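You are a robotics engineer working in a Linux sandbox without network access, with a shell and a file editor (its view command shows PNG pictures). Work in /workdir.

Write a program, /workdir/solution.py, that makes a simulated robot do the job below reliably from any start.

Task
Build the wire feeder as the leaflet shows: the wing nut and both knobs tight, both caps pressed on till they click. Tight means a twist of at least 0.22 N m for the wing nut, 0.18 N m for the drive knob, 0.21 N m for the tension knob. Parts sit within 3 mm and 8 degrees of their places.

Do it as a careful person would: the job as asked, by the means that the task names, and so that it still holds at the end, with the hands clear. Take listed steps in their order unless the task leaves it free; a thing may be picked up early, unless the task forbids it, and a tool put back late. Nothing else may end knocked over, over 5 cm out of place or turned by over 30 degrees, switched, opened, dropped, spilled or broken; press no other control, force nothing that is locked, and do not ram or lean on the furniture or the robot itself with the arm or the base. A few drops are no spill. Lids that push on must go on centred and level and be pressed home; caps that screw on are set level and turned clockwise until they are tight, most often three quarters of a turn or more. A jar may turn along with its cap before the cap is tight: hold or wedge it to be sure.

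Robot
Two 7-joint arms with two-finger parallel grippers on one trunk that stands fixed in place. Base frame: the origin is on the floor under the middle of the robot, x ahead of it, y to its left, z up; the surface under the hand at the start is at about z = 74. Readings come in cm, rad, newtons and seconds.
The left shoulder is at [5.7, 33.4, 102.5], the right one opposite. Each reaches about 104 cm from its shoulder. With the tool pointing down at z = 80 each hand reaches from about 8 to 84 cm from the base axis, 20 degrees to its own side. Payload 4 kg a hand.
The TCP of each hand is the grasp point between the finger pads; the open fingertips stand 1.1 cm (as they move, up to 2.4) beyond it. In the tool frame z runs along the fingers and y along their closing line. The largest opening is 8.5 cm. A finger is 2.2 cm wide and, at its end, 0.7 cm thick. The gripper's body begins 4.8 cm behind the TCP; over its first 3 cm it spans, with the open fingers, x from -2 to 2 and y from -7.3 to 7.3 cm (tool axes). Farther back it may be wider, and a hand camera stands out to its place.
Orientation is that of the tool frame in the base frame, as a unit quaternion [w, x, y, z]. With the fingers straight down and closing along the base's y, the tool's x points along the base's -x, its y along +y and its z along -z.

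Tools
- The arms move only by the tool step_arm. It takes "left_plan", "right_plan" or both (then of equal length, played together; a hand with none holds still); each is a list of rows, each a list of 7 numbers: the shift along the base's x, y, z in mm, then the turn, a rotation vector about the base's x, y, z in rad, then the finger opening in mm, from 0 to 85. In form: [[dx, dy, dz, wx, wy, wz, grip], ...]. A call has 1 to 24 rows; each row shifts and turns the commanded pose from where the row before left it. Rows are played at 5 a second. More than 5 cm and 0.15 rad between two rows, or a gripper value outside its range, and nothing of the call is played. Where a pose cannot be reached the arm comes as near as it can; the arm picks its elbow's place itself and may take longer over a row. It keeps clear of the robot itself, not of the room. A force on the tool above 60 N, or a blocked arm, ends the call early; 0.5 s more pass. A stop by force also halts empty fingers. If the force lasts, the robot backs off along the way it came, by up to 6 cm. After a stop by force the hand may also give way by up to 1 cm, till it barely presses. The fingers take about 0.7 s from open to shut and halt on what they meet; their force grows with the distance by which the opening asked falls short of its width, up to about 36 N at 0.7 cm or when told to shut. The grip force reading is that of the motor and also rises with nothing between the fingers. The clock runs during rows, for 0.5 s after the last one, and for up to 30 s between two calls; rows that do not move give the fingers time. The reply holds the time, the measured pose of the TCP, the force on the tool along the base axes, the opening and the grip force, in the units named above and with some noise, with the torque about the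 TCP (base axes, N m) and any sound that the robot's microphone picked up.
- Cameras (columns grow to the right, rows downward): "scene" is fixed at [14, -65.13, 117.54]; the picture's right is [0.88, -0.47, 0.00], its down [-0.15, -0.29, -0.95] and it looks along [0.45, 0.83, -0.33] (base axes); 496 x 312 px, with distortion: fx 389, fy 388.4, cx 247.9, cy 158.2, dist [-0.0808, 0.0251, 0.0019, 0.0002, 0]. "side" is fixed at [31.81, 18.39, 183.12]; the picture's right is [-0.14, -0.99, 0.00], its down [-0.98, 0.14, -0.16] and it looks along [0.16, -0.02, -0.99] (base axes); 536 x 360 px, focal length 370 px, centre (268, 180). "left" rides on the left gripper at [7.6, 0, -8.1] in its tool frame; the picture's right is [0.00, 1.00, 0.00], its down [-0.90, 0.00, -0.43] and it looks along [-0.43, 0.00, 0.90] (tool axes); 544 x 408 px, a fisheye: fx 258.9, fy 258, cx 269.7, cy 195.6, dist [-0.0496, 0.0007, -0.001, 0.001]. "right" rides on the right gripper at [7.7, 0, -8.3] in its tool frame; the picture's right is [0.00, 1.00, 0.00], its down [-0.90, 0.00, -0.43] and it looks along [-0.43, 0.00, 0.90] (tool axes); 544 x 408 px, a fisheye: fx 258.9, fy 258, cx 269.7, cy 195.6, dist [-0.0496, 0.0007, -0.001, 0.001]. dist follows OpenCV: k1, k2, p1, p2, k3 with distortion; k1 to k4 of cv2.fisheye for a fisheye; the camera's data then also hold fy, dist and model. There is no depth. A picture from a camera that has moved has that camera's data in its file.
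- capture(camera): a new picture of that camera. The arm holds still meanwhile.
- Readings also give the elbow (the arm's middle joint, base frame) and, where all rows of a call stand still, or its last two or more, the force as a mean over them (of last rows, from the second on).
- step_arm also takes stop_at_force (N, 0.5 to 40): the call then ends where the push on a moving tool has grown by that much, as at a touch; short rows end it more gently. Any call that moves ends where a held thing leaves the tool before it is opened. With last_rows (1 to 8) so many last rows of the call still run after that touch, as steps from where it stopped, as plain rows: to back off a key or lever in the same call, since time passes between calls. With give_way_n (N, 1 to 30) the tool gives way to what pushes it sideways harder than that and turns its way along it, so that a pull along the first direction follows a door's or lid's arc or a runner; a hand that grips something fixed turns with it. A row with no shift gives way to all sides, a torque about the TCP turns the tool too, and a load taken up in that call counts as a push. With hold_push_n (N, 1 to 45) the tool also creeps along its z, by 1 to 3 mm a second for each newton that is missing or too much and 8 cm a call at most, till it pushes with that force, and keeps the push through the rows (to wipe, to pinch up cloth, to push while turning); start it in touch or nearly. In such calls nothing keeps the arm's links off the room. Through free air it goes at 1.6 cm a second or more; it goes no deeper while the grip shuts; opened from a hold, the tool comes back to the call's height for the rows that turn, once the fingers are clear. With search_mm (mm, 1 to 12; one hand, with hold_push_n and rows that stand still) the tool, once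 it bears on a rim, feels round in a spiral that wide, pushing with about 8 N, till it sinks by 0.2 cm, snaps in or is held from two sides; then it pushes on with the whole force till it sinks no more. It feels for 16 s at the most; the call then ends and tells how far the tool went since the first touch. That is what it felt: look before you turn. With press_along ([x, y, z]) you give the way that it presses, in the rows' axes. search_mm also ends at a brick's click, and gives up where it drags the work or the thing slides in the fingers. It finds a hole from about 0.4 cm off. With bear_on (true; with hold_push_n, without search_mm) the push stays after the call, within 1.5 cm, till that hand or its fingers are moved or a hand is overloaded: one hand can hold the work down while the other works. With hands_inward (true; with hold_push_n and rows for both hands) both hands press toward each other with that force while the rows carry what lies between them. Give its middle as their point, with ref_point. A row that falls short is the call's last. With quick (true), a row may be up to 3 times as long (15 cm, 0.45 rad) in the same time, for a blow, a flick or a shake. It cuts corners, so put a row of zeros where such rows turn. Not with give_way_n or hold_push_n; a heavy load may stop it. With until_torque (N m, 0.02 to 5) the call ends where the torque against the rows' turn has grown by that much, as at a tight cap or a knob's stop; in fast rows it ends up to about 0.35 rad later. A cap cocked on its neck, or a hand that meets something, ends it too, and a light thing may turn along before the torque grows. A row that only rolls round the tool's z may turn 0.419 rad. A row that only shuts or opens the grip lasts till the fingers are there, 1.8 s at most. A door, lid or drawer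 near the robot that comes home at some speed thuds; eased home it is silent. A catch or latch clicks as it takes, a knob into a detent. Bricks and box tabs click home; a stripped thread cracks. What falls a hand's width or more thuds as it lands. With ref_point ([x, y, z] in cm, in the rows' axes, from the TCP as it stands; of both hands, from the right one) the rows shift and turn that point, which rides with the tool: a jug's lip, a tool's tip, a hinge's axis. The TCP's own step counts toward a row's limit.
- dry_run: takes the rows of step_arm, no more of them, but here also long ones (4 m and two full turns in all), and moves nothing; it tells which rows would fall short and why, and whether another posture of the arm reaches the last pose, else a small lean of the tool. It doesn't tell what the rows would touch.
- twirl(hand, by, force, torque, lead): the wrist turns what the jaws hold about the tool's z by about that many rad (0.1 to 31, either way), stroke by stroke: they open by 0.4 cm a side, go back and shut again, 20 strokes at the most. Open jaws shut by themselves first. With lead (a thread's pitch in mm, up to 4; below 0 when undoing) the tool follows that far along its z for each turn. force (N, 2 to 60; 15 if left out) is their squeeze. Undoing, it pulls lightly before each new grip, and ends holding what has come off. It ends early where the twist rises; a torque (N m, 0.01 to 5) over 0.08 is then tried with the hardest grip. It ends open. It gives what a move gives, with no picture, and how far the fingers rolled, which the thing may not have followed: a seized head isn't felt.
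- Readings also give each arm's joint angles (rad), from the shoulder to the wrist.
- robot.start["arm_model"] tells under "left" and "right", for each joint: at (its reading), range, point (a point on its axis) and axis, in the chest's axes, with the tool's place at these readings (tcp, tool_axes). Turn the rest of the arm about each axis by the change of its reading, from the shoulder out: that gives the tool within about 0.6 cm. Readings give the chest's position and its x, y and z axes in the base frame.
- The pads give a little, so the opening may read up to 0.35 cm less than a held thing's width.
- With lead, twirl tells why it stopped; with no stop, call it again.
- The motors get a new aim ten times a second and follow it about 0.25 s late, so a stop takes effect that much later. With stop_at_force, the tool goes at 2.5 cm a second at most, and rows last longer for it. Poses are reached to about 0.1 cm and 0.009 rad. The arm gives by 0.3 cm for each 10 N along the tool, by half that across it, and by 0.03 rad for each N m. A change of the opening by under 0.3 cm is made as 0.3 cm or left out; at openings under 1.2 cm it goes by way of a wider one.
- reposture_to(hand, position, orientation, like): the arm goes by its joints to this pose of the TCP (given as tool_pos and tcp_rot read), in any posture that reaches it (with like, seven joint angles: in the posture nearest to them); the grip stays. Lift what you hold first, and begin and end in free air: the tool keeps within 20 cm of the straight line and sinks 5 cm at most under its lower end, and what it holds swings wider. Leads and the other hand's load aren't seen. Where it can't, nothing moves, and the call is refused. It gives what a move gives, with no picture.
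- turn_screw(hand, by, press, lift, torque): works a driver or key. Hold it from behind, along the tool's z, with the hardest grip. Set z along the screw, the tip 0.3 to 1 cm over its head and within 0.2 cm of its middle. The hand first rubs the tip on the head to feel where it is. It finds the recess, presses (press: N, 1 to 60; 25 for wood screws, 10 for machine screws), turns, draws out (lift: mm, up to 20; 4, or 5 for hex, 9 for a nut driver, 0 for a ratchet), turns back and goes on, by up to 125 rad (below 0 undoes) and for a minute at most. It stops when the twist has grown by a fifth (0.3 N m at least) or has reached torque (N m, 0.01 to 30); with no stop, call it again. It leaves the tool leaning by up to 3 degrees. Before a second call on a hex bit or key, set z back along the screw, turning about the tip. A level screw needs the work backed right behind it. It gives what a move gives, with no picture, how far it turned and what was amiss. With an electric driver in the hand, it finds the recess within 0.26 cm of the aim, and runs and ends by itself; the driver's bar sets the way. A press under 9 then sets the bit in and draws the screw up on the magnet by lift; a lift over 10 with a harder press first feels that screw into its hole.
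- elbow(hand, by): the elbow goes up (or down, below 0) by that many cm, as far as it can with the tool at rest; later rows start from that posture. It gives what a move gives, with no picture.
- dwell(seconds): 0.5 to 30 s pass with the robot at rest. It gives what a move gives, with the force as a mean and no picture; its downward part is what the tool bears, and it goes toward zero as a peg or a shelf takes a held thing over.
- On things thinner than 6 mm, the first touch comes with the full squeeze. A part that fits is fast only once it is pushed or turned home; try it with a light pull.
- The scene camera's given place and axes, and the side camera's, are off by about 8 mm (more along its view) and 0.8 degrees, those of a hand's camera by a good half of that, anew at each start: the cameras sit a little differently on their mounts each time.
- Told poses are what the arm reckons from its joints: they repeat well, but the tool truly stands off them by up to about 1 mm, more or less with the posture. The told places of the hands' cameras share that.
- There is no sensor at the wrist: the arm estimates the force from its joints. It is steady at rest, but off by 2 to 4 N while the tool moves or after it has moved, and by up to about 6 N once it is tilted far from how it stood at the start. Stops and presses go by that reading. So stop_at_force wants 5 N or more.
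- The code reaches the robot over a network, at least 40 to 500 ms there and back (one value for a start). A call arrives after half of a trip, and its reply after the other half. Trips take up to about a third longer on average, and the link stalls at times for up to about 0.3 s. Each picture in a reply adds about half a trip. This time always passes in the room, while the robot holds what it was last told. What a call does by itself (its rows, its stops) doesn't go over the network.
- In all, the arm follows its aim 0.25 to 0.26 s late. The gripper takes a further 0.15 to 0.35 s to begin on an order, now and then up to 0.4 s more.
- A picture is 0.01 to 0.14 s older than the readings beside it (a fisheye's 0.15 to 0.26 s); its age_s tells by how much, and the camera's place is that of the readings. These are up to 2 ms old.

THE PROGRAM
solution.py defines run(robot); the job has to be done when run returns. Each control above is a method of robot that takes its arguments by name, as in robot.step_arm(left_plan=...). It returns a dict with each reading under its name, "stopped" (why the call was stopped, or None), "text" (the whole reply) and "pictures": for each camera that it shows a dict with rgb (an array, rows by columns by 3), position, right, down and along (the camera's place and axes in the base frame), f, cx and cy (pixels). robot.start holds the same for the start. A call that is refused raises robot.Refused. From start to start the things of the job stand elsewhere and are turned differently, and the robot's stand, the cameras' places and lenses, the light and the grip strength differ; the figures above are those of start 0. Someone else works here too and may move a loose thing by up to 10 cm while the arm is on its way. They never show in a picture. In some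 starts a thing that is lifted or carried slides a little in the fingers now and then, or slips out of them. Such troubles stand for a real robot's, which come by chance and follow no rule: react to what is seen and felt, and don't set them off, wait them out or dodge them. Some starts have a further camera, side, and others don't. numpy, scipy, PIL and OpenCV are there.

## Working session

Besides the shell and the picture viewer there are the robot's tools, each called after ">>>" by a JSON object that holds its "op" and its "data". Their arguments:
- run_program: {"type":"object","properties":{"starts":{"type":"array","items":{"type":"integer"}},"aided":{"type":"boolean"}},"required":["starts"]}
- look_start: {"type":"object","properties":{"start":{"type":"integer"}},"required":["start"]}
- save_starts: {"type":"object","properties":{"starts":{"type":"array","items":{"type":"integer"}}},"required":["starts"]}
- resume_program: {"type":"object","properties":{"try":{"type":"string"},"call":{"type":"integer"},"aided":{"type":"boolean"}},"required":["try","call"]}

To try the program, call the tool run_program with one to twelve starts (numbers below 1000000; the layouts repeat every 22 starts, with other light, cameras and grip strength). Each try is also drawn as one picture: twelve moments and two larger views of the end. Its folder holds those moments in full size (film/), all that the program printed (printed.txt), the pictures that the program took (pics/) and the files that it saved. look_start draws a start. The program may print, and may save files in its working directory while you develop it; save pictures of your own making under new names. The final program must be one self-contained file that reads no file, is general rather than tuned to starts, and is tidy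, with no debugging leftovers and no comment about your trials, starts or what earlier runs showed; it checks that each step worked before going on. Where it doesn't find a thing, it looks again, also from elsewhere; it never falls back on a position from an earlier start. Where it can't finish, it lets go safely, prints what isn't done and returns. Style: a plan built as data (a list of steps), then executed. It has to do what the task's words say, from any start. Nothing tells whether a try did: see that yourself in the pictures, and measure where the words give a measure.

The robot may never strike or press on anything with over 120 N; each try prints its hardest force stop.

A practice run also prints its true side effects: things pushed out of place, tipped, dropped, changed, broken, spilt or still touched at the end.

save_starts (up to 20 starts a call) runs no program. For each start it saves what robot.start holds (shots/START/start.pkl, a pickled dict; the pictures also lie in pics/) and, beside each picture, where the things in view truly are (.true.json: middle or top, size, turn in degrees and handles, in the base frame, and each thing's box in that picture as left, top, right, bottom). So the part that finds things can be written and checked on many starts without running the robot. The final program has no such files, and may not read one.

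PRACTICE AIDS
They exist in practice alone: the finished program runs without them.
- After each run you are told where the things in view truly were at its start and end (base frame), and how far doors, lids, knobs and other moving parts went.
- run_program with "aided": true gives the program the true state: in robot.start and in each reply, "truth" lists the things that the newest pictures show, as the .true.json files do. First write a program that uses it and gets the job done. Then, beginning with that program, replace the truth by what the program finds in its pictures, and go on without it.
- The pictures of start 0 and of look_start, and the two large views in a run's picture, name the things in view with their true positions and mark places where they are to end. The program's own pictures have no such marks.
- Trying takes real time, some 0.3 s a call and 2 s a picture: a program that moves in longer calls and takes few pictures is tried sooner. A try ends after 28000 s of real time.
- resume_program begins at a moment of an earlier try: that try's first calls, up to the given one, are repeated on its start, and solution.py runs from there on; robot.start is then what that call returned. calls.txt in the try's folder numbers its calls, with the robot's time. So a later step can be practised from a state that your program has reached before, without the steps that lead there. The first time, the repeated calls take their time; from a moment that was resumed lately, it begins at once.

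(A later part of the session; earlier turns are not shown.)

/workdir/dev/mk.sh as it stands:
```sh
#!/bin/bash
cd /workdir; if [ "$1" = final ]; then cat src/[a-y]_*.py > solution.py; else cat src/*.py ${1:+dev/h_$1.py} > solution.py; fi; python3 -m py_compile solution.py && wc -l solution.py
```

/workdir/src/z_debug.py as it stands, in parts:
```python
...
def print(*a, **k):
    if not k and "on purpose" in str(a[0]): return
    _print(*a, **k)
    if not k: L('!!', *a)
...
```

```bash
cd /workdir; cat src/f_plan.py
```

```text
# ---------------------------------------------------------------- the plan

@dataclass(frozen=True)
class Step:
    """One part to be fitted. Heights are those of its underside over the top plate."""
    part: Part
    at: tuple             # its place on the top plate
    seat: float           # where it ends
    rim: float            # where it meets the top of its pin
    loose: float = 0.0    # how far over its seat it comes to rest before it is tightened or pressed
    lead: float = 0.0     # of its thread, if it has one
    torque: float = 0.0
    clicks: bool = False
    twists: tuple = ()    # turns to try if it will not go on
    pitches: tuple = (0, 10, -10, 20, -20)     # of the hand that fits it

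    @property
    def pose(self):
        return shift(*self.at, self.seat)


SQUARE_HOLE = (5, -5, 10, -10, 15, -15, 20, -20, 26, -26, 32, -32, 38, -38, 44)
PLAN = [
    Step(DISC, SPINDLE, seat=0.0, rim=11.2, pitches=(28, -28)),
    Step(SPOOL, SPINDLE, seat=1.0, rim=11.2),
    Step(WASHER, SPINDLE, seat=6.8, rim=11.2),
    Step(SPRING, SPINDLE, seat=7.8, rim=11.2),
    Step(WING_NUT, SPINDLE, seat=9.77, rim=11.2, loose=0.78, lead=0.125, torque=0.22, pitches=(0,)),
    Step(INLET, INLET_PEG, seat=0.0, rim=0.85, twists=(3, -3)),
    Step(OUTLET, OUTLET_PEG, seat=0.0, rim=0.85, twists=(3, -3)),
    Step(SPACER, SHAFT, seat=0.0, rim=3.3),
    Step(ROLL, SHAFT, seat=1.0, rim=3.3, twists=SQUARE_HOLE),
    Step(DRIVE_KNOB, SHAFT, seat=2.2, rim=3.3, loose=0.65, lead=0.1, torque=0.18),
    Step(ARM, STUD, seat=0.0, rim=2.4, twists=(0.7, -0.7, 1.4, -1.4)),
    Step(ROLLER, ROLLER_PIN, seat=1.0, rim=3.0),
    Step(PIVOT_CAP, PIVOT_PIN, seat=1.0, rim=1.9, loose=0.1, clicks=True),
    Step(ROLLER_CAP, ROLLER_PIN, seat=2.2, rim=3.0, loose=0.1, clicks=True),
    Step(TENSION_KNOB, STUD, seat=1.0, rim=2.4, loose=0.75, lead=0.125, torque=0.21),
]

# Stances from which the left hand looks over the table; the right one's are mirrored.
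FIRST_LOOKS = [(47, 36, 98, 10, 0), (47, 12, 98, 0, 0), (63, 12, 98, 10, 0), (63, 36, 98, 10, 0),
               (69, 36, 97, 180, -12), (69, 12, 97, 180, -12)]
MORE_LOOKS = [(66, 44, 96, 90, 0), (66, 20, 96, 90, 0), (44, 44, 96, 90, 0), (44, 20, 96, 90, 0), (50, 0, 96, 90, 0),
              (38, 8, 96, 0, 0), (38, 30, 96, 0, 0), (50, 8, 96, 270, 0), (62, 32, 96, 270, 0), (42, 32, 96, 270, 0)]
PARK = (36, 42, 102, 40, 0)


# ---------------------------------------------------------------- choosing grips

OPEN, RELEASE = 1.4, 0.7      # how much wider than a part the fingers open, to take it and to let it go
HOVER = 7.0                   # height over a grip from which the part is looked at
TIGHT, ROOMY = 0.3, 1.0       # the least clearance of the hand, and one that is ample
PITCHES = (0, 10, -10, 20, -20, 30, -30, 40, -40)
BACK, FORTH = -57, 33         # the pitches between which the hand swings to stand a part up


@dataclass(frozen=True, eq=False)
class Grip:
    """A way to hold a part that rests in some attitude."""
    hold: Hold
    yaw: float
    pitch: float
    aside: float
    attitude: np.ndarray
    rough: bool = False       # it only serves to get the part out of a cramped place

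    @cached_property
    def pose(self):
        """Of the tool, in the part's frame. The pads' lower corners are at the hold's height."""
        corner = np.copysign(1.1, self.pitch)
        lean = shift(x=self.aside - corner * max(0, 1 - abs(self.pitch) / self.hold.steep)) @ turn(y=180 - self.pitch)
        place = shift(*self.hold.at, self.hold.tip) @ turn(z=self.yaw)
        return inverse(self.attitude) @ place @ lean @ shift(-corner, 0, -fingertip(self.hold.width))

    @property
    def spare(self):
        return RELEASE if self.rough else OPEN


@dataclass(eq=False)
class Move:
    """A hand holds a part by a grip and sets it at a target: its seat or a place on the table."""
    step: Step
    hand: Hand
    grip: Grip
    target: np.ndarray
    cost: float
    seats: bool = False
    then: 'Move' = None       # follows at once, with the grip shifted while the part lies between the fingers


def grips_on(holds, pitches, attitude=np.eye(4), rough=False):
    return [Grip(hold, yaw, pitch, aside, attitude, rough) for pitch in pitches for hold in holds for yaw in hold.yaws
            for aside in hold.asides + (0.6, -0.6) * rough]


def holds_across(part, attitude):
    """The hold along y across the widest place of the part, if the fingers can take it there."""
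    corners = carried(attitude, part.shape.corners)
    low, high = (corners[abs(corners[:, 1] - y) < 0.02].mean(0) for y in (corners[:, 1].min(), corners[:, 1].max()))
    x, y, z = (low + high) / 2
    hold = Hold(round(high[1] - low[1], 1), max(0.13, z - 0.8), ALONG_Y, (x, y))
    if part is WING_NUT and z < 0.9:      # a wing may touch the table
        hold = replace(hold, tip=0.05, steep=30)
    return [hold] if hold.width < 7 and abs(high[0] - low[0]) < 1.5 else []


def grips_across(part, attitude, yaws, pitches, rough=False):
    attitudes = [turn(z=yaw) @ attitude for yaw in yaws]
    return [grip for each in attitudes for grip in grips_on(holds_across(part, each), pitches, each, rough)]


def swing_of(grip):
    """How far the hand can tip the part up."""
    return min(tilt_of(grip.attitude), grip.pitch - BACK if grip.yaw == 0 else FORTH - grip.pitch)


def swung(part, grip, angle):
    """The held part, tipped up by this angle and lowered till it or the fingers are about to touch."""
    attitude = part.resting(turn(y=angle) @ grip.attitude)
    lowest = carried(attitude @ grip.pose, hand_points(grip.hold.width))[:, 2].min()
    return shift(z=max(0, 0.12 - lowest)) @ attitude


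class Planner:
    """Finds the moves that bring a step's part toward its seat."""

    def __init__(self, hands, bench, step, rng, whim):
        self.hands, self.bench, self.step, self.part = hands, bench, step, step.part
        self.room = Room(bench, without=[step.part])
        self.rng, self.whim = rng, whim      # after a failure, chance has a say in the choice
        self.bias = {hand: 2 * whim * rng.random() for hand in hands}
        self.clearances = {}

    def cost(self, hand, pose, grip, spare, reserve=0.0):
        """Of going down to this grip on the part at this pose, with the fingers that much wider than the part."""
        tool, width = pose @ grip.pose, grip.hold.width
        effort = hand.effort(hand.stance_for(tool), reserve) if abs(tool[2, 1]) < 0.1 else np.inf
        if effort == np.inf:
            return effort
        key = (*tool[:3].round(2).ravel() + 0.0, width, spare)
        if key not in self.clearances:
            points = np.vstack([hand_points(width), hand_points(round(width + spare, 1))])
            self.clearances[key] = self.room.clearance(carried(tool, points), ROOMY)
        clearance = self.clearances[key]
        if clearance < (0.05 if grip.rough else TIGHT):
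            return np.inf
        return effort + 8 * (ROOMY - clearance) + self.bias[hand]

    def picks(self, pose, grips, reserve=0.0):
        """The hands and grips that can take the part at this pose, with their costs; the best come first."""
        picks = [(self.cost(hand, pose, grip, grip.spare + reserve / 2, reserve) + abs(grip.aside), hand, grip)
                 for grip in grips for hand in self.hands]
        return sorted((pick for pick in picks if pick[0] < np.inf), key=lambda pick: pick[0])

    def moves(self, picks, targets, seats=False):
        """The moves that can be made of these picks and targets; the best come first."""
        spare = RELEASE if seats else OPEN
        moves = [Move(self.step, hand, grip, target, cost + self.cost(hand, target, grip, spare), seats)
                 for cost, hand, grip in picks for target in targets]
        possible = [move for move in moves if move.cost < np.inf]
        return sorted(possible, key=lambda move: move.cost + self.whim * self.rng.random())

    def fittings(self, pose, reserve=0.0):
        """The moves from this pose straight to the seat."""
        seat = self.bench.feeder @ self.step.pose @ shift(z=self.step.loose)
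        targets = [seat @ turn(z=yaw) for yaw in range(0, 360, self.part.period or 15)]
        grips = grips_on(self.part.holds[:1], self.step.pitches)
        moves = self.moves(self.picks(pose, grips, reserve), targets, seats=True)
        high = max(0, self.step.rim - self.step.seat - 3)
        return [m for m in moves if m.hand.effort(raised(m.hand.stance_for(m.target @ m.grip.pose), high)) < np.inf]

    def turnings(self):
        """The hands and grips that can turn the part on its thread, each with the yaw up to which it has room;
        the best come first."""
        place, found = shift(*(self.bench.feeder @ self.step.pose)[:3, 3]), []
        for hand, pitch in product(self.hands, self.step.pitches):
            yaws = MID_YAW * hand.sign + np.arange(-110, 111, 10)
            grips = [Grip(self.part.holds[0], yaw, pitch, 0, np.eye(4)) for yaw in yaws]
            for free, run in groupby(grips, lambda grip: self.cost(hand, place, grip, OPEN, reserve=-0.5) < np.inf):
                run = list(run)
                if free and len(run) > 6:
                    cost = 8 * abs(pitch) - 10 * len(run) + 50 * self.whim * self.rng.random()
                    found.append((cost, hand, run[0], run[-1].yaw))
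        return [way[1:] for way in sorted(found, key=lambda way: way[0])]

    def pressings(self):
        """The hands and grips with which the shut fingertips can press on the part; the best come first."""
        pose = shift(*(self.bench.feeder @ self.step.pose)[:3, 3])
        grips = grips_on([Hold(0.0, self.part.shape.corners[:, 2].max())], self.step.pitches)
        ways = [(self.cost(hand, pose, grip, 0.0), hand, grip) for grip in grips for hand in self.hands]
        return [way[1:] for way in sorted(ways, key=lambda way: way[0]) if way[0] < np.inf]

    def free_places(self, attitude, near):
        """Poses for the part on bare table, for each spot a list of them; the nearest spots come first."""
        spots = np.mgrid[self.bench.front + 10:76:2.5, -42:45:2.5].reshape(2, -1).T
        spots = spots[np.argsort(length(spots - near[:2]) + 10 * self.whim * self.rng.random(len(spots)))]
        centred = shift(*-self.part.middle(attitude)[:2], TABLE + 0.01) @ attitude
        points = np.vstack(self.part.shape.skins)[::3]
        for spot in spots:
            if self.room.clearance(np.array([[*spot, TABLE]]), 4) > 3:
                poses = [shift(*spot) @ turn(z=yaw) @ centred for yaw in range(0, 360, 15)]
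                yield [pose for pose in poses if self.room.clearance(carried(pose, points), 3) > 2.5]

    def stagings(self, picks, attitude, near, on_the_way=()):
        """Moves to places on the table from which the part can go to its seat, and where the hand also has
        room for the attitudes and grips that it passes on the way."""
        for places in islice(self.free_places(attitude, near), 150 if picks else 0):
            verdicts = {}
            for move in self.moves(picks, places):
                place = move.target @ inverse(attitude)
                if any(self.cost(move.hand, place @ at, grip, RELEASE) == np.inf for at, grip in on_the_way):
                    continue
                key = id(move.target) if self.part.period in (180, 360) else 0
                if key not in verdicts:
                    verdicts[key] = bool(self.fittings(settled(self.part, move.target), reserve=2))
                if verdicts[key]:
                    yield move
                    break

    def rightings(self, pose):
        """Moves that stand the part up: in one swing where the first grip allows that, else with a second grip."""
        part, lying = self.part, self.part.attitude_of(pose)
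        tilt = tilt_of(lying)
        yaws = range(0, 360, 90 if part.period else 30) if tilt > 170 else (0,)
        picks = self.picks(pose, grips_across(part, lying, yaws, (*PITCHES, -50)))
        for pick in picks:
            if tilt - swing_of(pick[2]) < 15:
                yield from islice(self.stagings([pick], swung(part, pick[2], swing_of(pick[2])), pose[:3, 3]), 3)
        for cost, hand, grip in picks:
            halfway = swung(part, grip, tilt - 90)
            level = part.resting(halfway)
            holds = holds_across(part, level)
            if tilt - swing_of(grip) > 90 or not holds:
                continue
            second = Grip(holds[0], grip.yaw, FORTH - 8 if grip.yaw == 0 else BACK + 7, 0, level)
            last, passed = swung(part, second, swing_of(second)), [(halfway, grip), (level, second)]
            for move in islice(self.stagings([(cost, hand, second)], last, pose[:3, 3], passed), 3):
                yield Move(self.step, hand, grip, move.target @ inverse(last) @ halfway, cost, then=move)

    def overturnings(self, pose):
        """Moves that turn the arm, which is too long to be taken by its ends, end over end till it leans so far
        that it tips upright when it is let go."""
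        grips = grips_across(ARM, ARM.attitude_of(pose), (90, 270), (40,))
        for pick in self.picks(pose, [grip for grip in grips if grip.yaw == 0]):
            leaning = swung(ARM, pick[2], 112)
            flat = shift(z=-TABLE) @ settled(ARM, leaning)
            for places in islice(self.free_places(flat, pose[:3, 3]), 150):
                yield from self.moves([pick], [place @ inverse(flat) @ leaning for place in places])[:1]

    def advances(self, pose):
        """Moves to the seat, or to where the part stands upright and can go there."""
        if tilt_of(pose) < 10:
            yield from self.fittings(pose)[:8]
        elif self.part is ARM and tilt_of(pose) > 120:
            yield from self.overturnings(pose)
        else:
            yield from self.rightings(pose)
        yield from self.stagings(self.picks(pose, grips_on(self.part.holds, PITCHES))[:24], np.eye(4), pose[:3, 3])

    def removals(self, near):
        """Moves that take the part, however it can be had, to a free place and leave it lying as it does."""
        part, pose = self.part, self.bench.loose[self.part]
        lying = part.attitude_of(pose)
        grips = grips_on(part.holds, PITCHES, rough=True)
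        if tilt_of(pose) > 10 or part.period:
            grips += grips_across(part, lying, range(0, 180, 15), PITCHES, rough=True)
        picks = self.picks(pose, grips)[:24]
        for places in islice(self.free_places(lying, near), 0, 100 if picks else 0, 5):
            for move in self.moves(picks, places)[:3]:
                if any(self.advances(settled(part, move.target))):
                    yield move

    def options(self):
        """The moves that may come next; the best come first. The last ones take a neighbour out of the way."""
        pose = self.bench.loose[self.part]
        yield from islice(self.advances(pose), 20)
        yield from islice(self.removals(pose[:3, 3]), 10)
        away = {step: step.part.middle(self.bench.loose[step.part]) - self.part.middle(pose)
                for step in PLAN if step.part in self.bench.loose and step is not self.step}
        for step in sorted(away, key=lambda step: length(away[step])):
            if length(away[step]) < 6 + step.part.shape.size[0] / 2:
                planner = Planner(self.hands, self.bench, step, self.rng, self.whim)
                yield from islice(planner.removals(pose[:3, 3] + 18 * unit(away[step])), 3)
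```

```bash
cd /workdir; cat src/g_build.py
```

```text
# ---------------------------------------------------------------- building

ATTEMPTS = 10
WING_LAG = 27     # the wings trail the pads by this angle as the nut is turned


class Builder:
    def __init__(self, robot):
        self.robot, self.bench = robot, Bench()
        self.hands = [Hand(robot, side) for side in ('left', 'right')]
        self.rng, self.whim = np.random.default_rng(0), 0.0
        self.move = None        # for which a part was last taken
        self.turns = 0.0        # that the part of this step has been given

    def planner(self, step):
        return Planner(self.hands, self.bench, step, self.rng, self.whim)

    def make_way(self, hand):
        for other in self.hands:
            if other is not hand:
                self.park(other)

    def travel(self, hand, goal):
        self.make_way(hand)
        hand.travel(goal, Room(self.bench))

    def park(self, hand):
        goal = np.multiply(PARK, (1, hand.sign, 1, hand.sign, 1))
        if length((hand.stance - goal)[:3]) > 2 and (hand.stance[2] < TABLE + 25 or not hand.contorted()):
            hand.travel(goal, Room(self.bench))
        if hand.contorted():
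            hand.reposture(goal)

    # ---- finding things

    def tour(self, hand, stances):
        views = []
        hand.grip(8.5)
        if hand.contorted():
            self.make_way(hand)
            self.park(hand)
        for stance in stances:
            self.travel(hand, np.multiply(stance, (1, hand.sign, 1, hand.sign, 1), dtype=float))
            views.append(hand.look())
        return views

    @staticmethod
    def looks_round(hand, feeder):
        x, y = hand.pulled_in(np.array([*feeder[:3, 3], 0, 0]))[:2]
        return [(x, y * hand.sign, 96, yaw, 0) for yaw in (270, 180, 90, 0)]

    def calibrate(self, seen):
        """Finds the feeder, and with its help how each camera sits."""
        rough = self.bench.find_feeder([view for views in seen.values() for view in views])
        if rough is None:
            return
        feeders = []
        for hand in reversed(self.hands):
            views = seen[hand] + self.tour(hand, self.looks_round(hand, rough))
            hand.mount, feeder, misfit = calibrate(views, rough)
            if misfit > 1:
                return
            for view in views:
                view.mounted(hand.mount)
            feeders += [(sum(view.clarity(PINS, pose) for view in views[-4:]), pose)
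                        for pose in (feeder, feeder @ turn(z=180))]
        self.bench.feeder = best_of(feeders)[1]

    def survey(self, step, rounds=1):
        """Looks over the table in so many rounds, and in more as long as the step's part has not shown."""
        bench, part, seen = self.bench, step.part, {hand: [] for hand in self.hands}
        for number, looks in enumerate((FIRST_LOOKS, None, MORE_LOOKS), 1):
            for hand in self.hands:
                if looks or bench.feeder is not None:
                    seen[hand] += self.tour(hand, looks or self.looks_round(hand, bench.feeder))
            views = [view for views in seen.values() for view in views]
            if bench.feeder is None:
                self.calibrate(seen)
            elif number < 3:
                bench.follow_feeder(views)
            if bench.feeder is not None and number >= min(rounds, 3):
                bench.sight(views)
                if part in bench.met:
                    bench.check_pin(step, views, 1.45 * SURE if number < 3 or part in bench.loose else SURE)
                bench.map(views)
                if part in bench.loose or part in bench.fitted:
                    return
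                bench.doubts[part] += 1
        raise Trouble(f'the {"feeder" if bench.feeder is None else part.name} was not found')

    def locate(self, hand, part):
        """Looks at the loose part from close by; tells whether it lies about as it was thought to."""
        bench = self.bench
        view, known = bench.explain(hand.look(), [part]), bench.loose.pop(part)
        matches = [(weight, *view.match(part, part.middle(known), attitude, 2.0 if bench.doubts[part] else 1.5))
                   for weight, attitude in bench.attitudes(part)]
        least = SURE if part.foot(known) < TABLE + 0.5 else 0.7 * SURE      # the feeder is a busy background
        _, pose = best_of((score * (1 if tilted_alike(pose, known) else 0.78 * weight), pose)
                          for weight, score, pose in matches if weight * score > least)
        if pose is None:
            bench.misses.append((part, known))
            raise Trouble(f'the {part.name} is not where it was')
        if abs(pose[2, 2]) > 0.99 and part.period:
            turns = range(0, 360, part.period)
            pose = min((pose @ turn(z=angle) for angle in turns), key=lambda turned: np.abs(turned - known).sum())
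        elif abs(pose[2, 2]) > 0.99 and tilted_alike(pose, known):
            pose = shift(*(pose - known)[:3, 3]) @ known
        bench.loose[part] = pose
        bench.map([view], pose[:3, 3], radius=10)
        return length(carried(pose, part.shape.corners) - carried(known, part.shape.corners)).max() < 0.7

    # ---- moving parts

    def choose(self, step):
        """The best move that the arm can really make."""
        for move in self.planner(step).options():
            self.make_way(move.hand)
            poses = [self.bench.loose[move.step.part] @ move.grip.pose, move.target @ move.grip.pose]
            if move.then:
                poses += [move.target @ move.then.grip.pose, move.then.target @ move.then.grip.pose]
            if move.hand.can_visit(*map(move.hand.stance_for, poses)):
                return move
        raise Trouble(f'no way to take the {step.part.name} was found')

    def fetch(self, step):
        """Takes up the part so that it can be fitted; if need be, it is first set down at a better place."""
        for _ in range(10):
            move = self.choose(step)
            hand, part = move.hand, move.step.part
            hand.opening = move.grip.hold.width + OPEN
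            self.travel(hand, raised(hand.stance_for(self.bench.loose[part] @ move.grip.pose), HOVER))
            if self.locate(hand, part) and self.take(move):
                if move.seats:
                    return move
                self.put_down(move)
        raise Trouble(f'the {step.part.name} could not be taken up')

    def take(self, move):
        """Shuts the fingers on the part under the hand; tells whether they hold it well."""
        hand, grip, part = move.hand, move.grip, move.step.part
        pose = self.bench.loose[part]
        if self.planner(move.step).cost(hand, pose, grip, grip.spare) == np.inf:
            return False
        stance = stance_of(pose @ grip.pose, hand.stance[3])
        hand.opening = grip.hold.width + grip.spare
        hand.move(raised(stance, HOVER - 1))
        if hand.lower(stance, force=9, step=0.5) > 0.25:
            return self.back_off(hand, part)
        hand.settle(stance)
        hand.grip(0)
        held = inverse(hand.pose) @ pose
        slack = 1.5 if grip.rough else max(0.45, 0.14 * grip.hold.width)
        good = max(0.6, grip.hold.width - slack) < hand.width < grip.hold.width + 0.35
        if good and move.seats:
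            view = self.bench.explain(hand.look(), [part])
            seen = self.held_pose(hand, view, part, held)
            held = held if seen is None and view.screens(part, pose) else seen
            good = held is not None and abs(hand.width - grip.hold.width) < 0.22
            good = good and abs((held @ grip.pose)[0, 3]) < (0.15 if move.step.lead else 0.3)
        if not good:
            return self.back_off(hand, part, grip.hold.width + grip.spare)
        hand.load, self.move = (part, held), move
        del self.bench.loose[part]
        return True

    def back_off(self, hand, part, opening=0.0):
        """Leaves a part that the fingers may have disturbed."""
        empty = hand.width < 0.3
        hand.grip(max(opening, hand.opening))
        hand.move(raised(hand.stance, 3), step=1)
        self.bench.misses.append((part, self.bench.loose[part]))
        if empty:
            raise Trouble(f'the fingers did not find the {part.name}')
        self.bench.doubts[part] = max(1, self.bench.doubts[part])
        self.whim += 0.5
        return False

    @staticmethod
    def held_pose(hand, view, part, expected):
        """The pose in the tool frame at which the view shows the held part; None if it does not."""
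        freedoms, angles = (SLIDE + SPIN, range(-24, 25, 12)) if part in (ROLL, WING_NUT) else (SLIDE, (0,))
        start = hand.pose @ expected
        found = view.search(part.shape, [start @ turn(z=angle) for angle in angles], 0.8)
        fits = [view.fit(part.shape, pose, freedoms) for pose in (start, *found)]
        score, pose = best_of((view.likeness(part, pose) / (1 + 2 * length((pose - start)[:3, 3]) ** 2), pose)
                              for pose in fits)
        if score < 0.7 * SURE:
            return None
        if part.holds[0].yaws is ALONG_Y:
            pose = pose @ turn(z=wrapped(heading(hand.pose) - heading(pose), 180))
        return inverse(hand.pose) @ pose

    def put_down(self, move):
        """Lowers the held part onto the table and leaves it there."""
        hand, (part, held) = move.hand, move.hand.load
        stance = hand.stance_for(move.target @ inverse(held))
        self.travel(hand, raised(stance, 4))
        if all(hand.lower(raised(stance, -0.3), force=6, step=0.3) > 1.5 for _ in range(2)):
            raise Trouble(f'the {part.name} met something as it was set down')
        if move.then and self.shift_grip(move.then):
            return self.put_down(move.then)
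        self.let_go(hand, OPEN)
        self.bench.loose[part], self.bench.doubts[part] = settled(part, move.target), 1
        hand.move(raised(hand.stance, 3), step=1)

    def shift_grip(self, move):
        """Swings the hand about the lying part, with the fingers so close to it that it cannot roll away;
        tells whether they hold it again."""
        hand, grip, (part, held) = move.hand, move.grip, move.hand.load
        pose = hand.pose @ held
        pose = shift(z=TABLE + grip.attitude[2, 3] - pose[2, 3]) @ pose
        self.let_go(hand, 0.3)
        hand.move(*(stance_of(pose @ replace(grip, pitch=pitch).pose, hand.stance[3])
                    for pitch in np.linspace(hand.stance[4], grip.pitch, 20)))
        hand.grip(0)
        if abs(hand.width - grip.hold.width) < 0.4:
            hand.load, self.move = (part, inverse(hand.pose) @ pose), move
        return bool(hand.load)

    @staticmethod
    def let_go(hand, extra):
        hand.load = None
        hand.grip(hand.width + extra)

    # ---- fitting parts

    def aim(self, step, move):
        """Brings the held part over its pin; gives the stance at which it will rest."""
        hand, (part, held) = move.hand, move.hand.load
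        target = inverse(self.bench.feeder) @ move.target
        above = step.rim + 0.7 - target[2, 3]
        self.travel(hand, raised(hand.stance_for(move.target @ inverse(held)), above))
        view = hand.look()
        again = self.held_pose(hand, view, part, held)
        if again is None or length((again - held)[:3, 3]) > 0.45:
            raise Trouble(f'the {part.name} has shifted in the fingers')
        held = shift(*0.35 * (held - again)[:3, 3]) @ again
        hand.load = part, held
        feeder = self.bench.feeder_in(view, [(part.shape, hand.pose @ held)])
        stance = stance_of(feeder @ target @ inverse(held), hand.stance[3])
        hand.settle(raised(stance, above - 0.3))
        return stance

    @staticmethod
    def insert(step, hand, stance):
        """Lowers the part over its pin; where it catches, the hand first leans on it and then feels for the hole."""
        part, held = hand.load
        depth = step.rim - step.seat - step.loose
        pace = 0.08 if step.clicks else 0.3     # a cap that overran a stop could click, and be torn off again

        def goes_down(over, slack=0.0):
            goal = np.array([*over[:2], stance[2] - 0.25, *twisted[3:]])
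            return any(hand.lower(goal, force=7, step=pace) < 0.25 + min(0.5, depth / 2) + slack for _ in range(2))

        for twist in (0, 0, *step.twists):
            twisted = stance_of(tool_pose(stance) @ held @ turn(z=twist) @ inverse(held), stance[3])
            if twist:
                hand.move(np.array([*twisted[:2], hand.stance[2] + 0.15, *twisted[3:]]))
            if goes_down(twisted):
                return
            caught = hand.stance[2]
            hand.push(8, rows=3)
            if hand.stance[2] < caught - 0.2 and goes_down(hand.stance):
                return
            sank = hand.feel(pace)
            if goes_down(hand.stance, 0.3 if sank else 0.0):
                return
        raise Trouble(f'the {part.name} would not go on')

    def place(self, step):
        """Puts the part on its pin; gives the hand that did it."""
        move = self.fetch(step)
        hand = move.hand
        stance = self.aim(step, move)
        self.insert(step, hand, stance)
        self.bench.fitted[step.part] = step.pose @ turn(z=heading(move.target) - heading(self.bench.feeder))
        self.let_go(hand, RELEASE)
        hand.move(raised(hand.stance, 5), step=1)
        return hand

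    def on_pin(self, hand, step):
        """The pose at which the part shows on its pin, from where the hand is."""
        view = hand.look()
        score, pose = seated(step, view, self.bench.feeder_in(view))
        if score < 0.7 * SURE:
            del self.bench.fitted[step.part]
            raise Trouble(f'the {step.part.name} does not show on its pin')
        return pose

    def come_over(self, hand, step, grip):
        """Brings the hand over the part on its pin; gives the part's pose."""
        self.travel(hand, raised(hand.stance_for(shift(*(self.bench.feeder @ step.pose)[:3, 3]) @ grip.pose), 5))
        return self.on_pin(hand, step)

    def tighten(self, step):
        """Turns the part clockwise, stroke by stroke, till it has three times borne well over the twist asked for."""
        part, ways = step.part, self.planner(step).turnings()
        if not ways:
            raise Trouble(f'no hand has room to turn the {part.name}')
        hand, grip, last_yaw = ways[0]
        hand.opening = wide = part.shape.size[0] + 1.2
        pose = self.come_over(hand, step, replace(grip, yaw=last_yaw - 30))
        top, expected = self.bench.feeder[2, 3] + step.seat + step.loose, step.loose / step.lead
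        resists, proofs, fast = False, 0, 8 if grip.pitch else 20

        def stance_at(yaw):
            height = top - step.lead * min(self.turns, expected)
            return stance_of(shift(*pose[:2, 3], height) @ replace(grip, yaw=yaw).pose, yaw)

        def first_yaw(across):
            """The wings have to lie along the pads."""
            return last_yaw - (last_yaw - across) % 180 if part is WING_NUT else last_yaw

        start = first_yaw(heading(pose) + 90)
        hand.move(raised(stance_at(start), 4))
        if hand.lower(stance_at(start), force=9) > 0.25:
            raise Trouble(f'the fingers did not get round the {part.name}')
        for _ in range(int(360 * (expected + 3) / min(last_yaw - grip.yaw, 180)) + 20):
            hand.settle(stance_at(start))
            hand.grip(0)
            if hand.width < grip.hold.width - 0.4:
                self.bench.misses.append((part, self.bench.feeder @ self.bench.fitted.pop(part)))
                raise Trouble(f'the fingers did not get hold of the {part.name}')
            limit = step.torque * (1.85 if self.turns < expected + 1.5 else 1.4)      # weak fingers slip early
            if resists or self.turns > expected - 1.1:
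                resists = hand.creep(stance_at, grip.yaw, 4 if part is WING_NUT else 7, limit)
            else:
                resists = hand.roll(stance_at, grip.yaw, fast, until_torque=0.45)
            self.turns += (start - hand.stance[3]) / 360
            twist = hand.twist
            hand.grip(wide)
            twist -= hand.twist         # the reading's offset stays the same while the arm is at rest
            proofs += twist > 0.75 * limit and self.turns > expected / 2
            if proofs == 3:
                wings = hand.stance[3] + 90 + WING_LAG
                self.bench.fitted[part] = step.pose @ turn(z=wings - heading(self.bench.feeder))
                hand.move(raised(hand.stance, 5), step=1)
                return hand
            start = first_yaw(hand.stance[3] + (WING_LAG / 2 if resists or proofs else 0))
            hand.roll(stance_at, start + 4, fast)
        raise Trouble(f'the {part.name} did not come tight')

    def press(self, step):
        """Presses the cap home with the shut fingertips."""
        ways = self.planner(step).pressings()
        if not ways:
            raise Trouble(f'no hand has room to press the {step.part.name}')
        hand, grip = ways[0]
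        hand.opening = 3.0
        pose = self.come_over(hand, step, grip)
        on_top = hand.stance_for(shift(*pose[:2, 3], self.bench.feeder[2, 3] + step.seat) @ grip.pose)
        hand.grip(0)
        hand.settle(raised(on_top, 1.2))
        hand.lower(raised(on_top, -0.3), force=7, step=0.3)
        for force in (15, 22, 30, 38):
            hand.push(force)
            if any(hand.clicked for hand in self.hands):
                hand.move(raised(on_top, 5), step=1)
                hand.grip(3.0)
                return hand
        raise Trouble(f'the {step.part.name} did not click')

    # ---- carrying out the plan

    def lay_down(self, hand):
        """Sets the held part on the nearest free place, lying as it did when it was taken."""
        planner, grip = self.planner(self.move.step), self.move.grip
        for places in planner.free_places(grip.attitude, hand.stance):
            for move in planner.moves([(0, hand, grip)], places)[:3]:
                if hand.can_visit(hand.stance_for(move.target @ grip.pose)):
                    self.bench.misses.append((planner.part, move.target))
                    return self.put_down(move)
        hand.lower(raised(hand.stance, TABLE - hand.stance[2]), force=6)
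        self.let_go(hand, RELEASE)

    def recover(self):
        """Frees the hands of what they hold or touch, and lifts them straight up."""
        for hand in self.hands:
            if hand.load:
                hand.move(raised(hand.stance, 0.5))
                self.lay_down(hand)
            elif hand.opening < hand.width - 0.5:
                self.let_go(hand, RELEASE)
            height = hand.stance[2] - TABLE
            if height < 26:
                hand.move(raised(hand.stance, max(3, 18 - height)))

    def carry_out(self, step):
        """Does the step and checks it, with several attempts; tells whether it is done."""
        bench, part, self.turns = self.bench, step.part, 0.0
        for hand in self.hands:
            hand.clicked = False
        for attempt in range(ATTEMPTS):
            self.whim = 0.7 * min(attempt, 4)
            try:
                if attempt:
                    self.recover()
                if attempt or part not in bench.loose:
                    self.survey(step, rounds=attempt)
                hand = None if part in bench.fitted else self.place(step)
                if step.lead:
                    hand = self.tighten(step)
                if step.clicks:
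                    hand = self.press(step)
                if hand:
                    self.on_pin(hand, step)
                return True
            except (Trouble, self.robot.Refused) as trouble:
                print(trouble)
                bench.doubts[part] += 1
        return False

    def withdraw(self):
        """Takes both hands away, empty."""
        for _ in range(3):
            try:
                self.recover()
                for hand in self.hands:
                    self.park(hand)
                return
            except (Trouble, self.robot.Refused) as trouble:
                print(trouble)


def run(robot):
    builder = Builder(robot)
    for number, step in enumerate(PLAN):
        if not builder.carry_out(step):
            print('Not done:', ', '.join(step.part.name for step in PLAN[number:]))
            break
    builder.withdraw()
```

```bash
cd /workdir; python3 dev/t_wb2.py; cat dev/tr.sh dev/log.sh; cat src/z_debug.py
```

```text
472
wood [ 0.04 -0.46] [ 0.09 -0.42] [ 0.12 -0.38] [ 0.18 -0.31] [ 0.24 -0.24] [ 0.27 -0.22] [ 0.6  -0.06]
palm [-0.08 -0.3   3.02] [-0.05 -0.21  3.1 ] [-0.02 -0.17  3.23] [ 0.05 -0.09  3.53] [ 0.13 -0.    4.89] [0.17 0.02 5.26] [0.27 0.12 5.43]
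diff [-0.03 -0.35] [ 0.06 -0.28] [ 0.08 -0.27] [ 0.12 -0.23] [ 0.16 -0.18] [ 0.17 -0.15] [0.55 0.03]
warmth [0.07 0.22 0.23 0.24 0.47 0.48 0.5  0.5  0.54 0.56 0.57 0.71]
(('500', 'left.png'), array([ 0.04, -0.06]), array([ 0.06, -0.1 ,  3.74], dtype=float32), np.float32(4.9459567))
(('484', 'left.png'), array([ 0.07, -0.21]), array([-0.08,  0.04,  3.68], dtype=float32), np.float32(5.292266))
(('613', 'left.png'), array([ 0.08, -0.22]), array([-0.04, -0.03,  3.43], dtype=float32), np.float32(5.123608))
(('478', 'right.png'), array([ 0.18, -0.16]), array([0.04, 0.12, 3.31], dtype=float32), np.float32(5.107825))
(('738', 'right.png'), array([ 0.27, -0.4 ]), array([ 0.13, -0.15,  3.37], dtype=float32), np.float32(4.961548))
(('713', 'right.png'), array([ 0.24, -0.42]), array([ 0.13, -0.21,  3.62], dtype=float32), np.float32(5.1980305))
(('121', 'right.png'), array([ 0.29, -0.41]), array([ 0.18, -0.16,  3.54], dtype=float32), np.float32(5.0022426))
(('754', 'left.png'), array([ 0.24, -0.44]), array([ 0.05, -0.13,  5.24], dtype=float32), np.float32(5.1679087))
(('607', 'right.png'), array([ 0.3 , -0.44]), array([ 0.25, -0.3 ,  3.44], dtype=float32), np.float32(5.092619))
(('755', 'right.png'), array([ 0.33, -0.45]), array([ 0.25, -0.25,  3.53], dtype=float32), np.float32(5.051084))
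(('762', 'right.png'), array([ 0.38, -0.44]), array([ 0.27, -0.22,  3.59], dtype=float32), np.float32(5.0568647))
(('444', 'left.png'), array([ 0.6 , -0.46]), array([ 0.06, -0.11,  3.71], dtype=float32), np.float32(4.725404))
#!/bin/bash
# tr.sh RUN: troubles of each start
for d in /workdir/runs/$1_start*; do echo "== ${d##*/}"; grep -E "${2:-DROPPED|!!|WRONG|   found|ROUGH|take False|END|Traceback|Error}" $d/log.txt | sed -e 's/np.float64//g; s/array//g; s/  */ /g; s/[()]//g; s/^ *[0-9.]* //; s/ \]/]/g; s/\[ /[/g' | cut -c1-${3:-170}; done
#!/bin/bash
# log.sh RUN START [from pattern] [width]
sed -e 's/np.float64//g; s/array//g; s/step_arm //; s/stop_at_force/saf/; s/hold_push_n/push/; s/  */ /g; s/[()]//g' /workdir/runs/$1_start$2/log.txt | grep -vE 'dry:|saf|RAISED' | sed -n "/${3:-.}/,\$p" | cut -c1-${4:-170}


# ---------------------------------------------------------------- development log
import time as _time, traceback as _tb
np.set_printoptions(precision=2, suppress=True, linewidth=200)
_log = open('log.txt', 'w', buffering=1)
_all = open('all.txt', 'w', buffering=1)
_truth, _state = {}, {'clock': 0, 'n': 0}
def L(*a): print('%6.1f #%d' % (_state['clock'], _state['n']), *a, file=_log)
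def _tn(p): return 'small wire spool' if p.name == 'spool' else p.name
def _tr(p):
    t = _truth.get(_tn(p)); return '' if t is None else 'TRUE %s yaw %s tilt %s' % (t['centre'], t['yaw'], t['tilt'])
class _Robot:
    def __init__(s, r): s.r = r; s.start = r.start; s.Refused = r.Refused
    def __getattr__(s, name):
        def call(**kw):
            _state['n'] += 1
            r = getattr(s.r, name)(**kw)
            _state['clock'] = r.get('clock', _state['clock'])
            for t in r.get('truth') or (): _truth[t['name']] = t
            if name == 'capture': _state['pic'], _state['truth'] = r['pictures'][kw['camera']], r.get('truth')
            if name == 'dry_run':
                if 'fall short' in r['text']: L('    dry:', r['text'][:200].replace('\n', ' | '))
            elif name != 'capture':
                extra = [l[:150] for l in r['text'].split('\n') if not l.startswith(('clock', 'left_', 'right_', 'chest', 'stops so far')) and 'changed by as much' not in l and 'joints allow' not in l]
                side = kw.get('hand') or ('left' if 'left_plan' in kw else 'right')
                opts = {k: v for k, v in kw.items() if 'plan' not in k}
                print('%6.1f #%d' % (_state['clock'], _state['n']), name, opts, [np.sum(v, 0)[:6] if 'plan' in k else '' for k, v in kw.items()][0], len(kw.get(side + '_plan', ())), r[side + '_tool_pos'], 'F', r[side + '_ft_force'], 'T', r[side + '_wrist_torque'], 'w', r[side + '_width'], r[side + '_grip_force'], 'J', r[side + '_joint angles'], *extra, file=_all)
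                if extra or opts: L('    ', name, opts, r[side + '_tool_pos'], 'F', r[side + '_ft_force'], 'Tz', r[side + '_wrist_torque'][2], 'w', r[side + '_width'], 'STOP' if r['stopped'] else '', *extra)
            return r
        return call
def _wrap(cls, name, after):
    f = getattr(cls, name)
    def g(*a, **k):
        t = _time.process_time()
        try: r = f(*a, **k)
        except Exception as e: L(name, 'RAISED', repr(e)); raise
        after(r, _time.process_time() - t, *a, **k); return r
    setattr(cls, name, g)
_sc = {}
_wrap(View, 'likeness', lambda r, t, *a, **k: _sc.update(like=round(r, 2)))
_wrap(View, 'fit', lambda r, t, v, shape, pose, *a, **k: _sc.update({'plate' if shape is TOP_PLATE else 'fit': np.r_[(r - pose)[:3, 3], wrapped(heading(r) - heading(pose))]}))
_wrap(Builder, 'survey', lambda r, t, b, w, **k: L('survey %.1fs' % t, b.bench.feeder[:3, 3], heading(b.bench.feeder), 'missing', [p.name for p in PARTS if p not in b.bench.loose and p not in b.bench.fitted]))
_wrap(Builder, 'choose', lambda r, t, b, s: L(s.part.name.upper(), 'plan %.1fs' % t, r.hand.side, 'final' if r.seats else 'stage', 'ROUGH ' + r.step.part.name if r.grip.rough else '', 'cost %.1f' % r.cost, r.hand.stance_for(b.bench.loose[r.step.part] @ r.grip.pose), r.hand.stance_for(r.target @ r.grip.pose), r.then and r.hand.stance_for(r.then.target @ r.then.grip.pose) if r.then else ''))
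_wrap(Builder, 'locate', lambda r, t, b, h, p: L('  locate %.0fs' % t, r, _sc['best'], p.middle(b.bench.loose[p]), '%.0f' % tilt_of(b.bench.loose[p]), '%.0f' % heading(b.bench.loose[p]), _tr(p)))
_wrap(Builder, 'take', lambda r, t, b, m: L('  take', r, 'w', m.hand.width))
_wrap(Builder, 'held_pose', lambda r, t, h, v, p, e: L('  held', _sc['like'], None if r is None else ((r - e)[:3, 3], p.middle(h.pose @ r), round(heading(h.pose @ r), 1)), _tr(p)))
Builder.held_pose = staticmethod(Builder.held_pose)
_wrap(Builder, 'aim', lambda r, t, b, s, m: L('  aim plate', _sc['plate'], r, 'at', m.hand.stance - r, 'part', s.part.middle(m.hand.pose @ m.hand.load[1])))
_wrap(Builder, 'insert', lambda r, t, s, h, st: L('  inserted', h.stance - st))
Builder.insert = staticmethod(Builder.insert)
_wrap(Builder, 'on_pin', lambda r, t, b, h, s: L('  on_pin', _sc['best'], r is not None and (s.part.middle(r), round(heading(r))), _sc['plate'], _tr(s.part)))
_bo = best_of
def best_of(x):
    r = _bo(x); _sc['best'] = round(r[0], 2); return r
_wrap(Planner, 'turnings', lambda r, t, p: L('  turnings', [(h.side, g.pitch, g.yaw, y) for h, g, y in r[:2]]))
_wrap(Builder, 'tighten', lambda r, t, b, s: L('  tightened %.2f' % b.turns, _tr(s.part)))
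_wrap(Builder, 'press', lambda r, t, b, s: L('  pressed', r.side, r.stance))
_wrap(Builder, 'survey', lambda r, t, b, w, **k: [L('   found', p.name, b.bench.doubts[p], p in b.bench.fitted, p in b.bench.loose and (p.middle(b.bench.loose[p]), round(tilt_of(b.bench.loose[p]))), _tr(p)) for p in [w.part] if p is not DISC])
_move = Hand.move
def _m(h, *s, **k):
    try: _move(h, *s, **k)
    except Trouble: L('  MOVE FAILED', s[-1], 'at', h.stance); raise
Hand.move = _m
import pickle as _pk, sys as _sys
_benches = []
def _snap(b, step, why): _benches.append(dict(why=why, n=_state['n'], part=step.part.name, bare=b.bare.copy(), gap=b.gap.astype(np.float16), front=b.front, feeder=b.feeder, loose={p.name: x for p, x in b.loose.items()}, fitted={p.name: x for p, x in b.fitted.items()}))
_choose = Builder.choose
def _ch(b, step, *a, **k):
    try: return _choose(b, step, *a, **k)
    except Trouble: _snap(b.bench, step, 'choose'); raise
Builder.choose = _ch
_views = []
_look = Hand.look
def _lk(h):
    v = _look(h); f = _sys._getframe(1); loc = f.f_locals; b = loc['self'].bench
    part = loc.get('part') or getattr(loc.get('step'), 'part', None)
    _views.append(dict(tag=f.f_code.co_name, n=_state['n'], side=h.side, png=cv2.imencode('.png', v.rgb)[1], cam={k: x for k, x in _state['pic'].items() if k != 'rgb'}, tool=h.pose, width=h.width, mount=h.mount, part=part and part.name,
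                       held=h.load and h.load[1], known=b.loose.get(part), feeder=b.feeder, fitted={p.name: x for p, x in b.fitted.items()}, truth=_state['truth'], pose=loc.get('pose')))
    return v
Hand.look = _lk
_sight = Bench.sight
def _si(b, views):
    t = _time.process_time(); _sight(b, views)
    bad = [(p.name, p.middle(P), round(tilt_of(P)), _tr(p)) for p, P in b.loose.items() if _tn(p) in _truth and length(p.middle(P) - _truth[_tn(p)]['centre']) > 0.8]
    L('   sight %d views %.0fs' % (len(views), _time.process_time() - t), 'missing', [p.name for p in PARTS if p not in b.loose and p not in b.fitted], 'WRONG' if bad else '', *bad)
Bench.sight = _si
_creep = Hand.creep
def _cr(h, f, a, *r, **k):
    y = h.stance[3]; _state['tz'] = []; s = _creep(h, f, a, *r, **k)
    L('   creep %.0f to %.0f' % (y, h.stance[3]), s, h.width, ' '.join('%d' % round(100 * x) for x in _state['tz'][-24:]))
    _state['crept'] = h.twist
    return s
Hand.creep = _cr
_wrap(Hand, 'roll', lambda r, t, h, *a, **k: _state.setdefault('tz', []).append(h.twist))
_grip = Hand.grip
def _gr(h, o):
    _grip(h, o)
    if 'crept' in _state:
        loc = _sys._getframe(1).f_locals; tw = h.twist
        t = _truth and [t for t in h.robot.capture(camera=h.side)['truth'] if t['name'] == loc['part'].name]
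        L('     twist %.2f' % (_state.pop('crept') - tw), 'turns %.2f' % loc['self'].turns, t and (t[0]['centre'], t[0]['yaw']))
Hand.grip = _gr
_print = print
def print(*a, **k):
    if not k and "on purpose" in str(a[0]): return
    _print(*a, **k)
    if not k: L('!!', *a)
_run = run
def run(robot):
    try: _run(_Robot(robot))
    except Exception: L(_tb.format_exc()); raise
    finally: _pk.dump(_views, open('views.pkl', 'wb')); _pk.dump(_benches, open('benches.pkl', 'wb'))
    L('END cpu %.0f' % _time.process_time())
```

```bash
cd /workdir; sed -n 258,290p src/b_shapes.py; sed -n 1,75p src/c_vision.py
```

```text
@lru_cache(maxsize=None)
def finger_shape(opening):
    """Both fingers with their links, in the tool frame."""
    inner, tip = opening / 2, fingertip(opening)
    pad = np.vstack([box((-1.1, 1.1), (inner, inner + 0.75), (tip - 1, tip)),
                     box((-1.1, 1.1), (inner, inner + 1.4), (tip - 3.8, tip - 1))])
    link = np.vstack([box((-1.4, 1.4), (inner, inner + 2.3), (tip - 4.6, tip - 3.8)),
                      box((-1.9, 1.9), (1, min(7.3, inner + 4.6)), (-7.5, -5.8))])
    return Shape([solid * (1, side, 1) for solid in (pad, link) for side in (1, -1)], spacing=0.4)


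def pad_edges(opening):
    """Points and directions of those edges of the finger pads that stand out in a hand's picture."""
    inner, tip = opening / 2, fingertip(opening)
    path = np.array([(-1, inner, tip - 3.2), (-1, inner, tip), (1, inner, tip), (1, inner + 0.75, tip)])
    samples = [((a + (b - a) * part) * (1, side, 1), unit(b - a) * (1, side, 1))
               for side in (1, -1) for a, b in zip(path, path[1:]) for part in np.linspace(0.25, 0.75, 6)]
    return np.array(samples).transpose(1, 0, 2)


PALM = Shape([box((-2, 2), (-4.3, 4.3), (-10, -4.8))])
HAND = Shape([*PALM.solids, box((-4, 4), (-4, 4), (-31, -10)), box((-5.6, -2), (-3, 3), (-11.8, -8.2)),
              box((2, 9.6), (-1.6, 1.6), (-11.5, -7.5)), box((2, 7.6), (-4.5, 4.5), (-16, -13.8))], spacing=1.0)


@lru_cache(maxsize=None)
def hand_points(opening):
    """Points all over the hand, in the tool frame."""
    palm = [(x, y, -4.8) for x in np.linspace(-2, 2, 9) for y in np.linspace(-4, 4, 17)]
    return np.vstack([*finger_shape(opening).skins, *HAND.skins, palm])

# ---------------------------------------------------------------- vision

WOOD_TINT = np.array([0.18, -0.31])     # the table is the colour reference in every picture
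FINGER_ROW = 225                        # the gripper fills the picture below this row
SLIDE, SPIN = (0, 1), (5,)              # freedoms of a fit


def nudge(change):
    return shift(*change[:3]) @ turn(*change[3:])


def nudged(pose, change, pivot):
    """The pose, moved by a shift and a turn (base axes) about the pivot."""
    return shift(*pivot) @ nudge(change) @ shift(*-pivot) @ pose


class View:
    """A picture of a hand's fisheye camera, with the tool's pose and opening at that moment."""

    def __init__(self, picture, tool, opening, mount):
        self.rgb, self.tool, self.opening = np.asarray(picture['rgb']), tool, opening
        self.focal, self.centre = np.array([picture['f'], picture['fy']]), np.array([picture['cx'], picture['cy']])
        self.dist = np.array(picture['dist'], float)
        axes = np.transpose([picture[key] for key in ('right', 'down', 'along')])
        self.told = shift(*picture['position'])
        self.told[:3, :3] = Rotation.from_matrix(axes).as_matrix()
        self.bodies, self.plate, self.covered, self.foreign = (), None, None, None
        self.mounted(mount)

    def mounted(self, mount):
        """Corrects the told place of the camera by how it sits on its mount."""
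        self.camera = self.told @ nudge(mount)
        self.eye = self.camera[:3, 3]
        return self

    def project(self, points):
        local = (np.asarray(points) - self.eye) @ self.camera[:3, :3]
        radius = length(local[..., :2]) + 1e-12
        angle = np.arctan2(radius, local[..., 2])
        bent = angle * np.polyval([*self.dist[::-1], 1], angle ** 2)
        return local[..., :2] * (bent / radius)[..., None] * self.focal + self.centre

    def back_project(self, pixel, z):
        flat = cv2.fisheye.undistortPoints(((pixel - self.centre) / self.focal)[None, None], np.eye(3), self.dist)
        ray = self.camera[:3, :3] @ [*flat[0, 0], 1]
        return self.eye + ray * (z - self.eye[2]) / min(ray[2], -0.01)

    def scale(self, point):
        """Pixels to a centimetre."""
        return self.focal[0] / length(point - self.eye)

    def in_frame(self, pixels, last_row=400):
        row = pixels[..., 1]
        return (length(pixels - self.centre) < 0.98 * self.focal[0]) & (row > 3) & (row < last_row)

    @staticmethod
    def sample(image, pixels):
        pixels = pixels.astype(np.float32)
        return cv2.remap(image, pixels[..., 0], pixels[..., 1], cv2.INTER_LINEAR)

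    @cached_property
    def tones(self):
        """For each pixel: its tint, and its brightness over the table's, as logarithms."""
        smooth = cv2.GaussianBlur(self.rgb.astype(np.float32), (0, 0), 0.8)
        red, green, blue = np.log(smooth + 6).transpose(2, 0, 1)
        tones = np.dstack([red - green, blue - green, green])
        lit = tones[(green > 3.8) & (smooth[..., 0] < 245)][::5]
        table = np.r_[1.3 * WOOD_TINT, 5]       # sought from the warm side, as a warm cast makes grey look like wood
        for _ in range(3):
            wood = lit[length(lit[:, :2] - table[:2]) < 0.2]
            table = np.median(wood, axis=0) if len(wood) > 100 else table
        tones -= table - (*WOOD_TINT, 0)
        tones[smooth.min(2) > 245, :2] = 0
        glaring = (smooth[..., 0] > 245) & (smooth[..., 2] < 238) & (tones[..., 1] < -0.08)
```

```bash
cd /workdir; cat > dev/t_ext.py <<'EOF'
exec(open('dev/lib.py').read())
rows=[]
for d in sorted(glob.glob('shots/*')):
    n=d.split('/')[1]
    for side in ('left','right'):
        f=f'{d}/pics/000_{side}.png'
        im=cv2.imread(f)
        if im is None: continue
        g=cv2.cvtColor(im,cv2.COLOR_BGR2GRAY).astype(np.float32)
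        med=np.median(g[100:330,100:450])
        sat=(im.max(2)>250).mean()
        res=g-cv2.medianBlur(g,3)
        noise=np.median(np.abs(cv2.Laplacian(g,cv2.CV_32F)[100:330,100:450]))/med
        g1=np.hypot(*np.gradient(cv2.GaussianBlur(g,(0,0),0.5))); g2=np.hypot(*np.gradient(cv2.GaussianBlur(g,(0,0),2)))
        sharp=np.percentile(g1,99.5)/np.percentile(g2,99.5)
        rows.append((n,side,med,sat,noise,sharp))
A=np.array([r[2:] for r in rows]); print(len(A))
for i,name in enumerate(('med','sat','noise','sharp')):
    o=np.argsort(A[:,i]); print(name, np.percentile(A[:,i],(0,5,50,95,100)))
    print('  low',[(rows[k][0],rows[k][1][0],round(float(A[k,i]),3)) for k in o[:5]])
    print('  high',[(rows[k][0],rows[k][1][0],round(float(A[k,i]),3)) for k in o[-5:]])
EOF
python3 dev/t_ext.py
```

```text
362
med [ 88. 127. 154. 190. 234.]
  low [('752', 'r', 88.0), ('448', 'r', 90.0), ('510', 'r', 99.0), ('709', 'r', 118.0), ('707', 'l', 119.0)]
  high [('765', 'r', 202.0), ('768', 'r', 202.0), ('702', 'l', 203.0), ('759', 'l', 206.0), ('500', 'l', 234.0)]
sat [0.   0.   0.01 0.24 0.43]
  low [('9', 'r', 0.0), ('1', 'r', 0.0), ('444', 'r', 0.0), ('10', 'r', 0.0), ('452', 'l', 0.0)]
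  high [('765', 'r', 0.334), ('702', 'l', 0.34), ('719', 'l', 0.346), ('449', 'l', 0.346), ('500', 'l', 0.428)]
noise [0.01 0.02 0.03 0.04 0.06]
  low [('500', 'l', 0.009), ('759', 'l', 0.015), ('702', 'l', 0.015), ('3', 'l', 0.015), ('442', 'l', 0.016)]
  high [('726', 'l', 0.047), ('472', 'l', 0.048), ('458', 'l', 0.05), ('465', 'r', 0.05), ('511', 'r', 0.058)]
sharp [1.65 1.76 2.13 2.5  2.64]
  low [('747', 'l', 1.655), ('484', 'r', 1.662), ('729', 'r', 1.664), ('11', 'r', 1.671), ('5', 'l', 1.684)]
  high [('757', 'r', 2.59), ('493', 'r', 2.592), ('747', 'r', 2.617), ('742', 'r', 2.629), ('707', 'l', 2.637)]
```

```bash
cd /workdir; dev/mk.sh
```

```text
1993 solution.py
```

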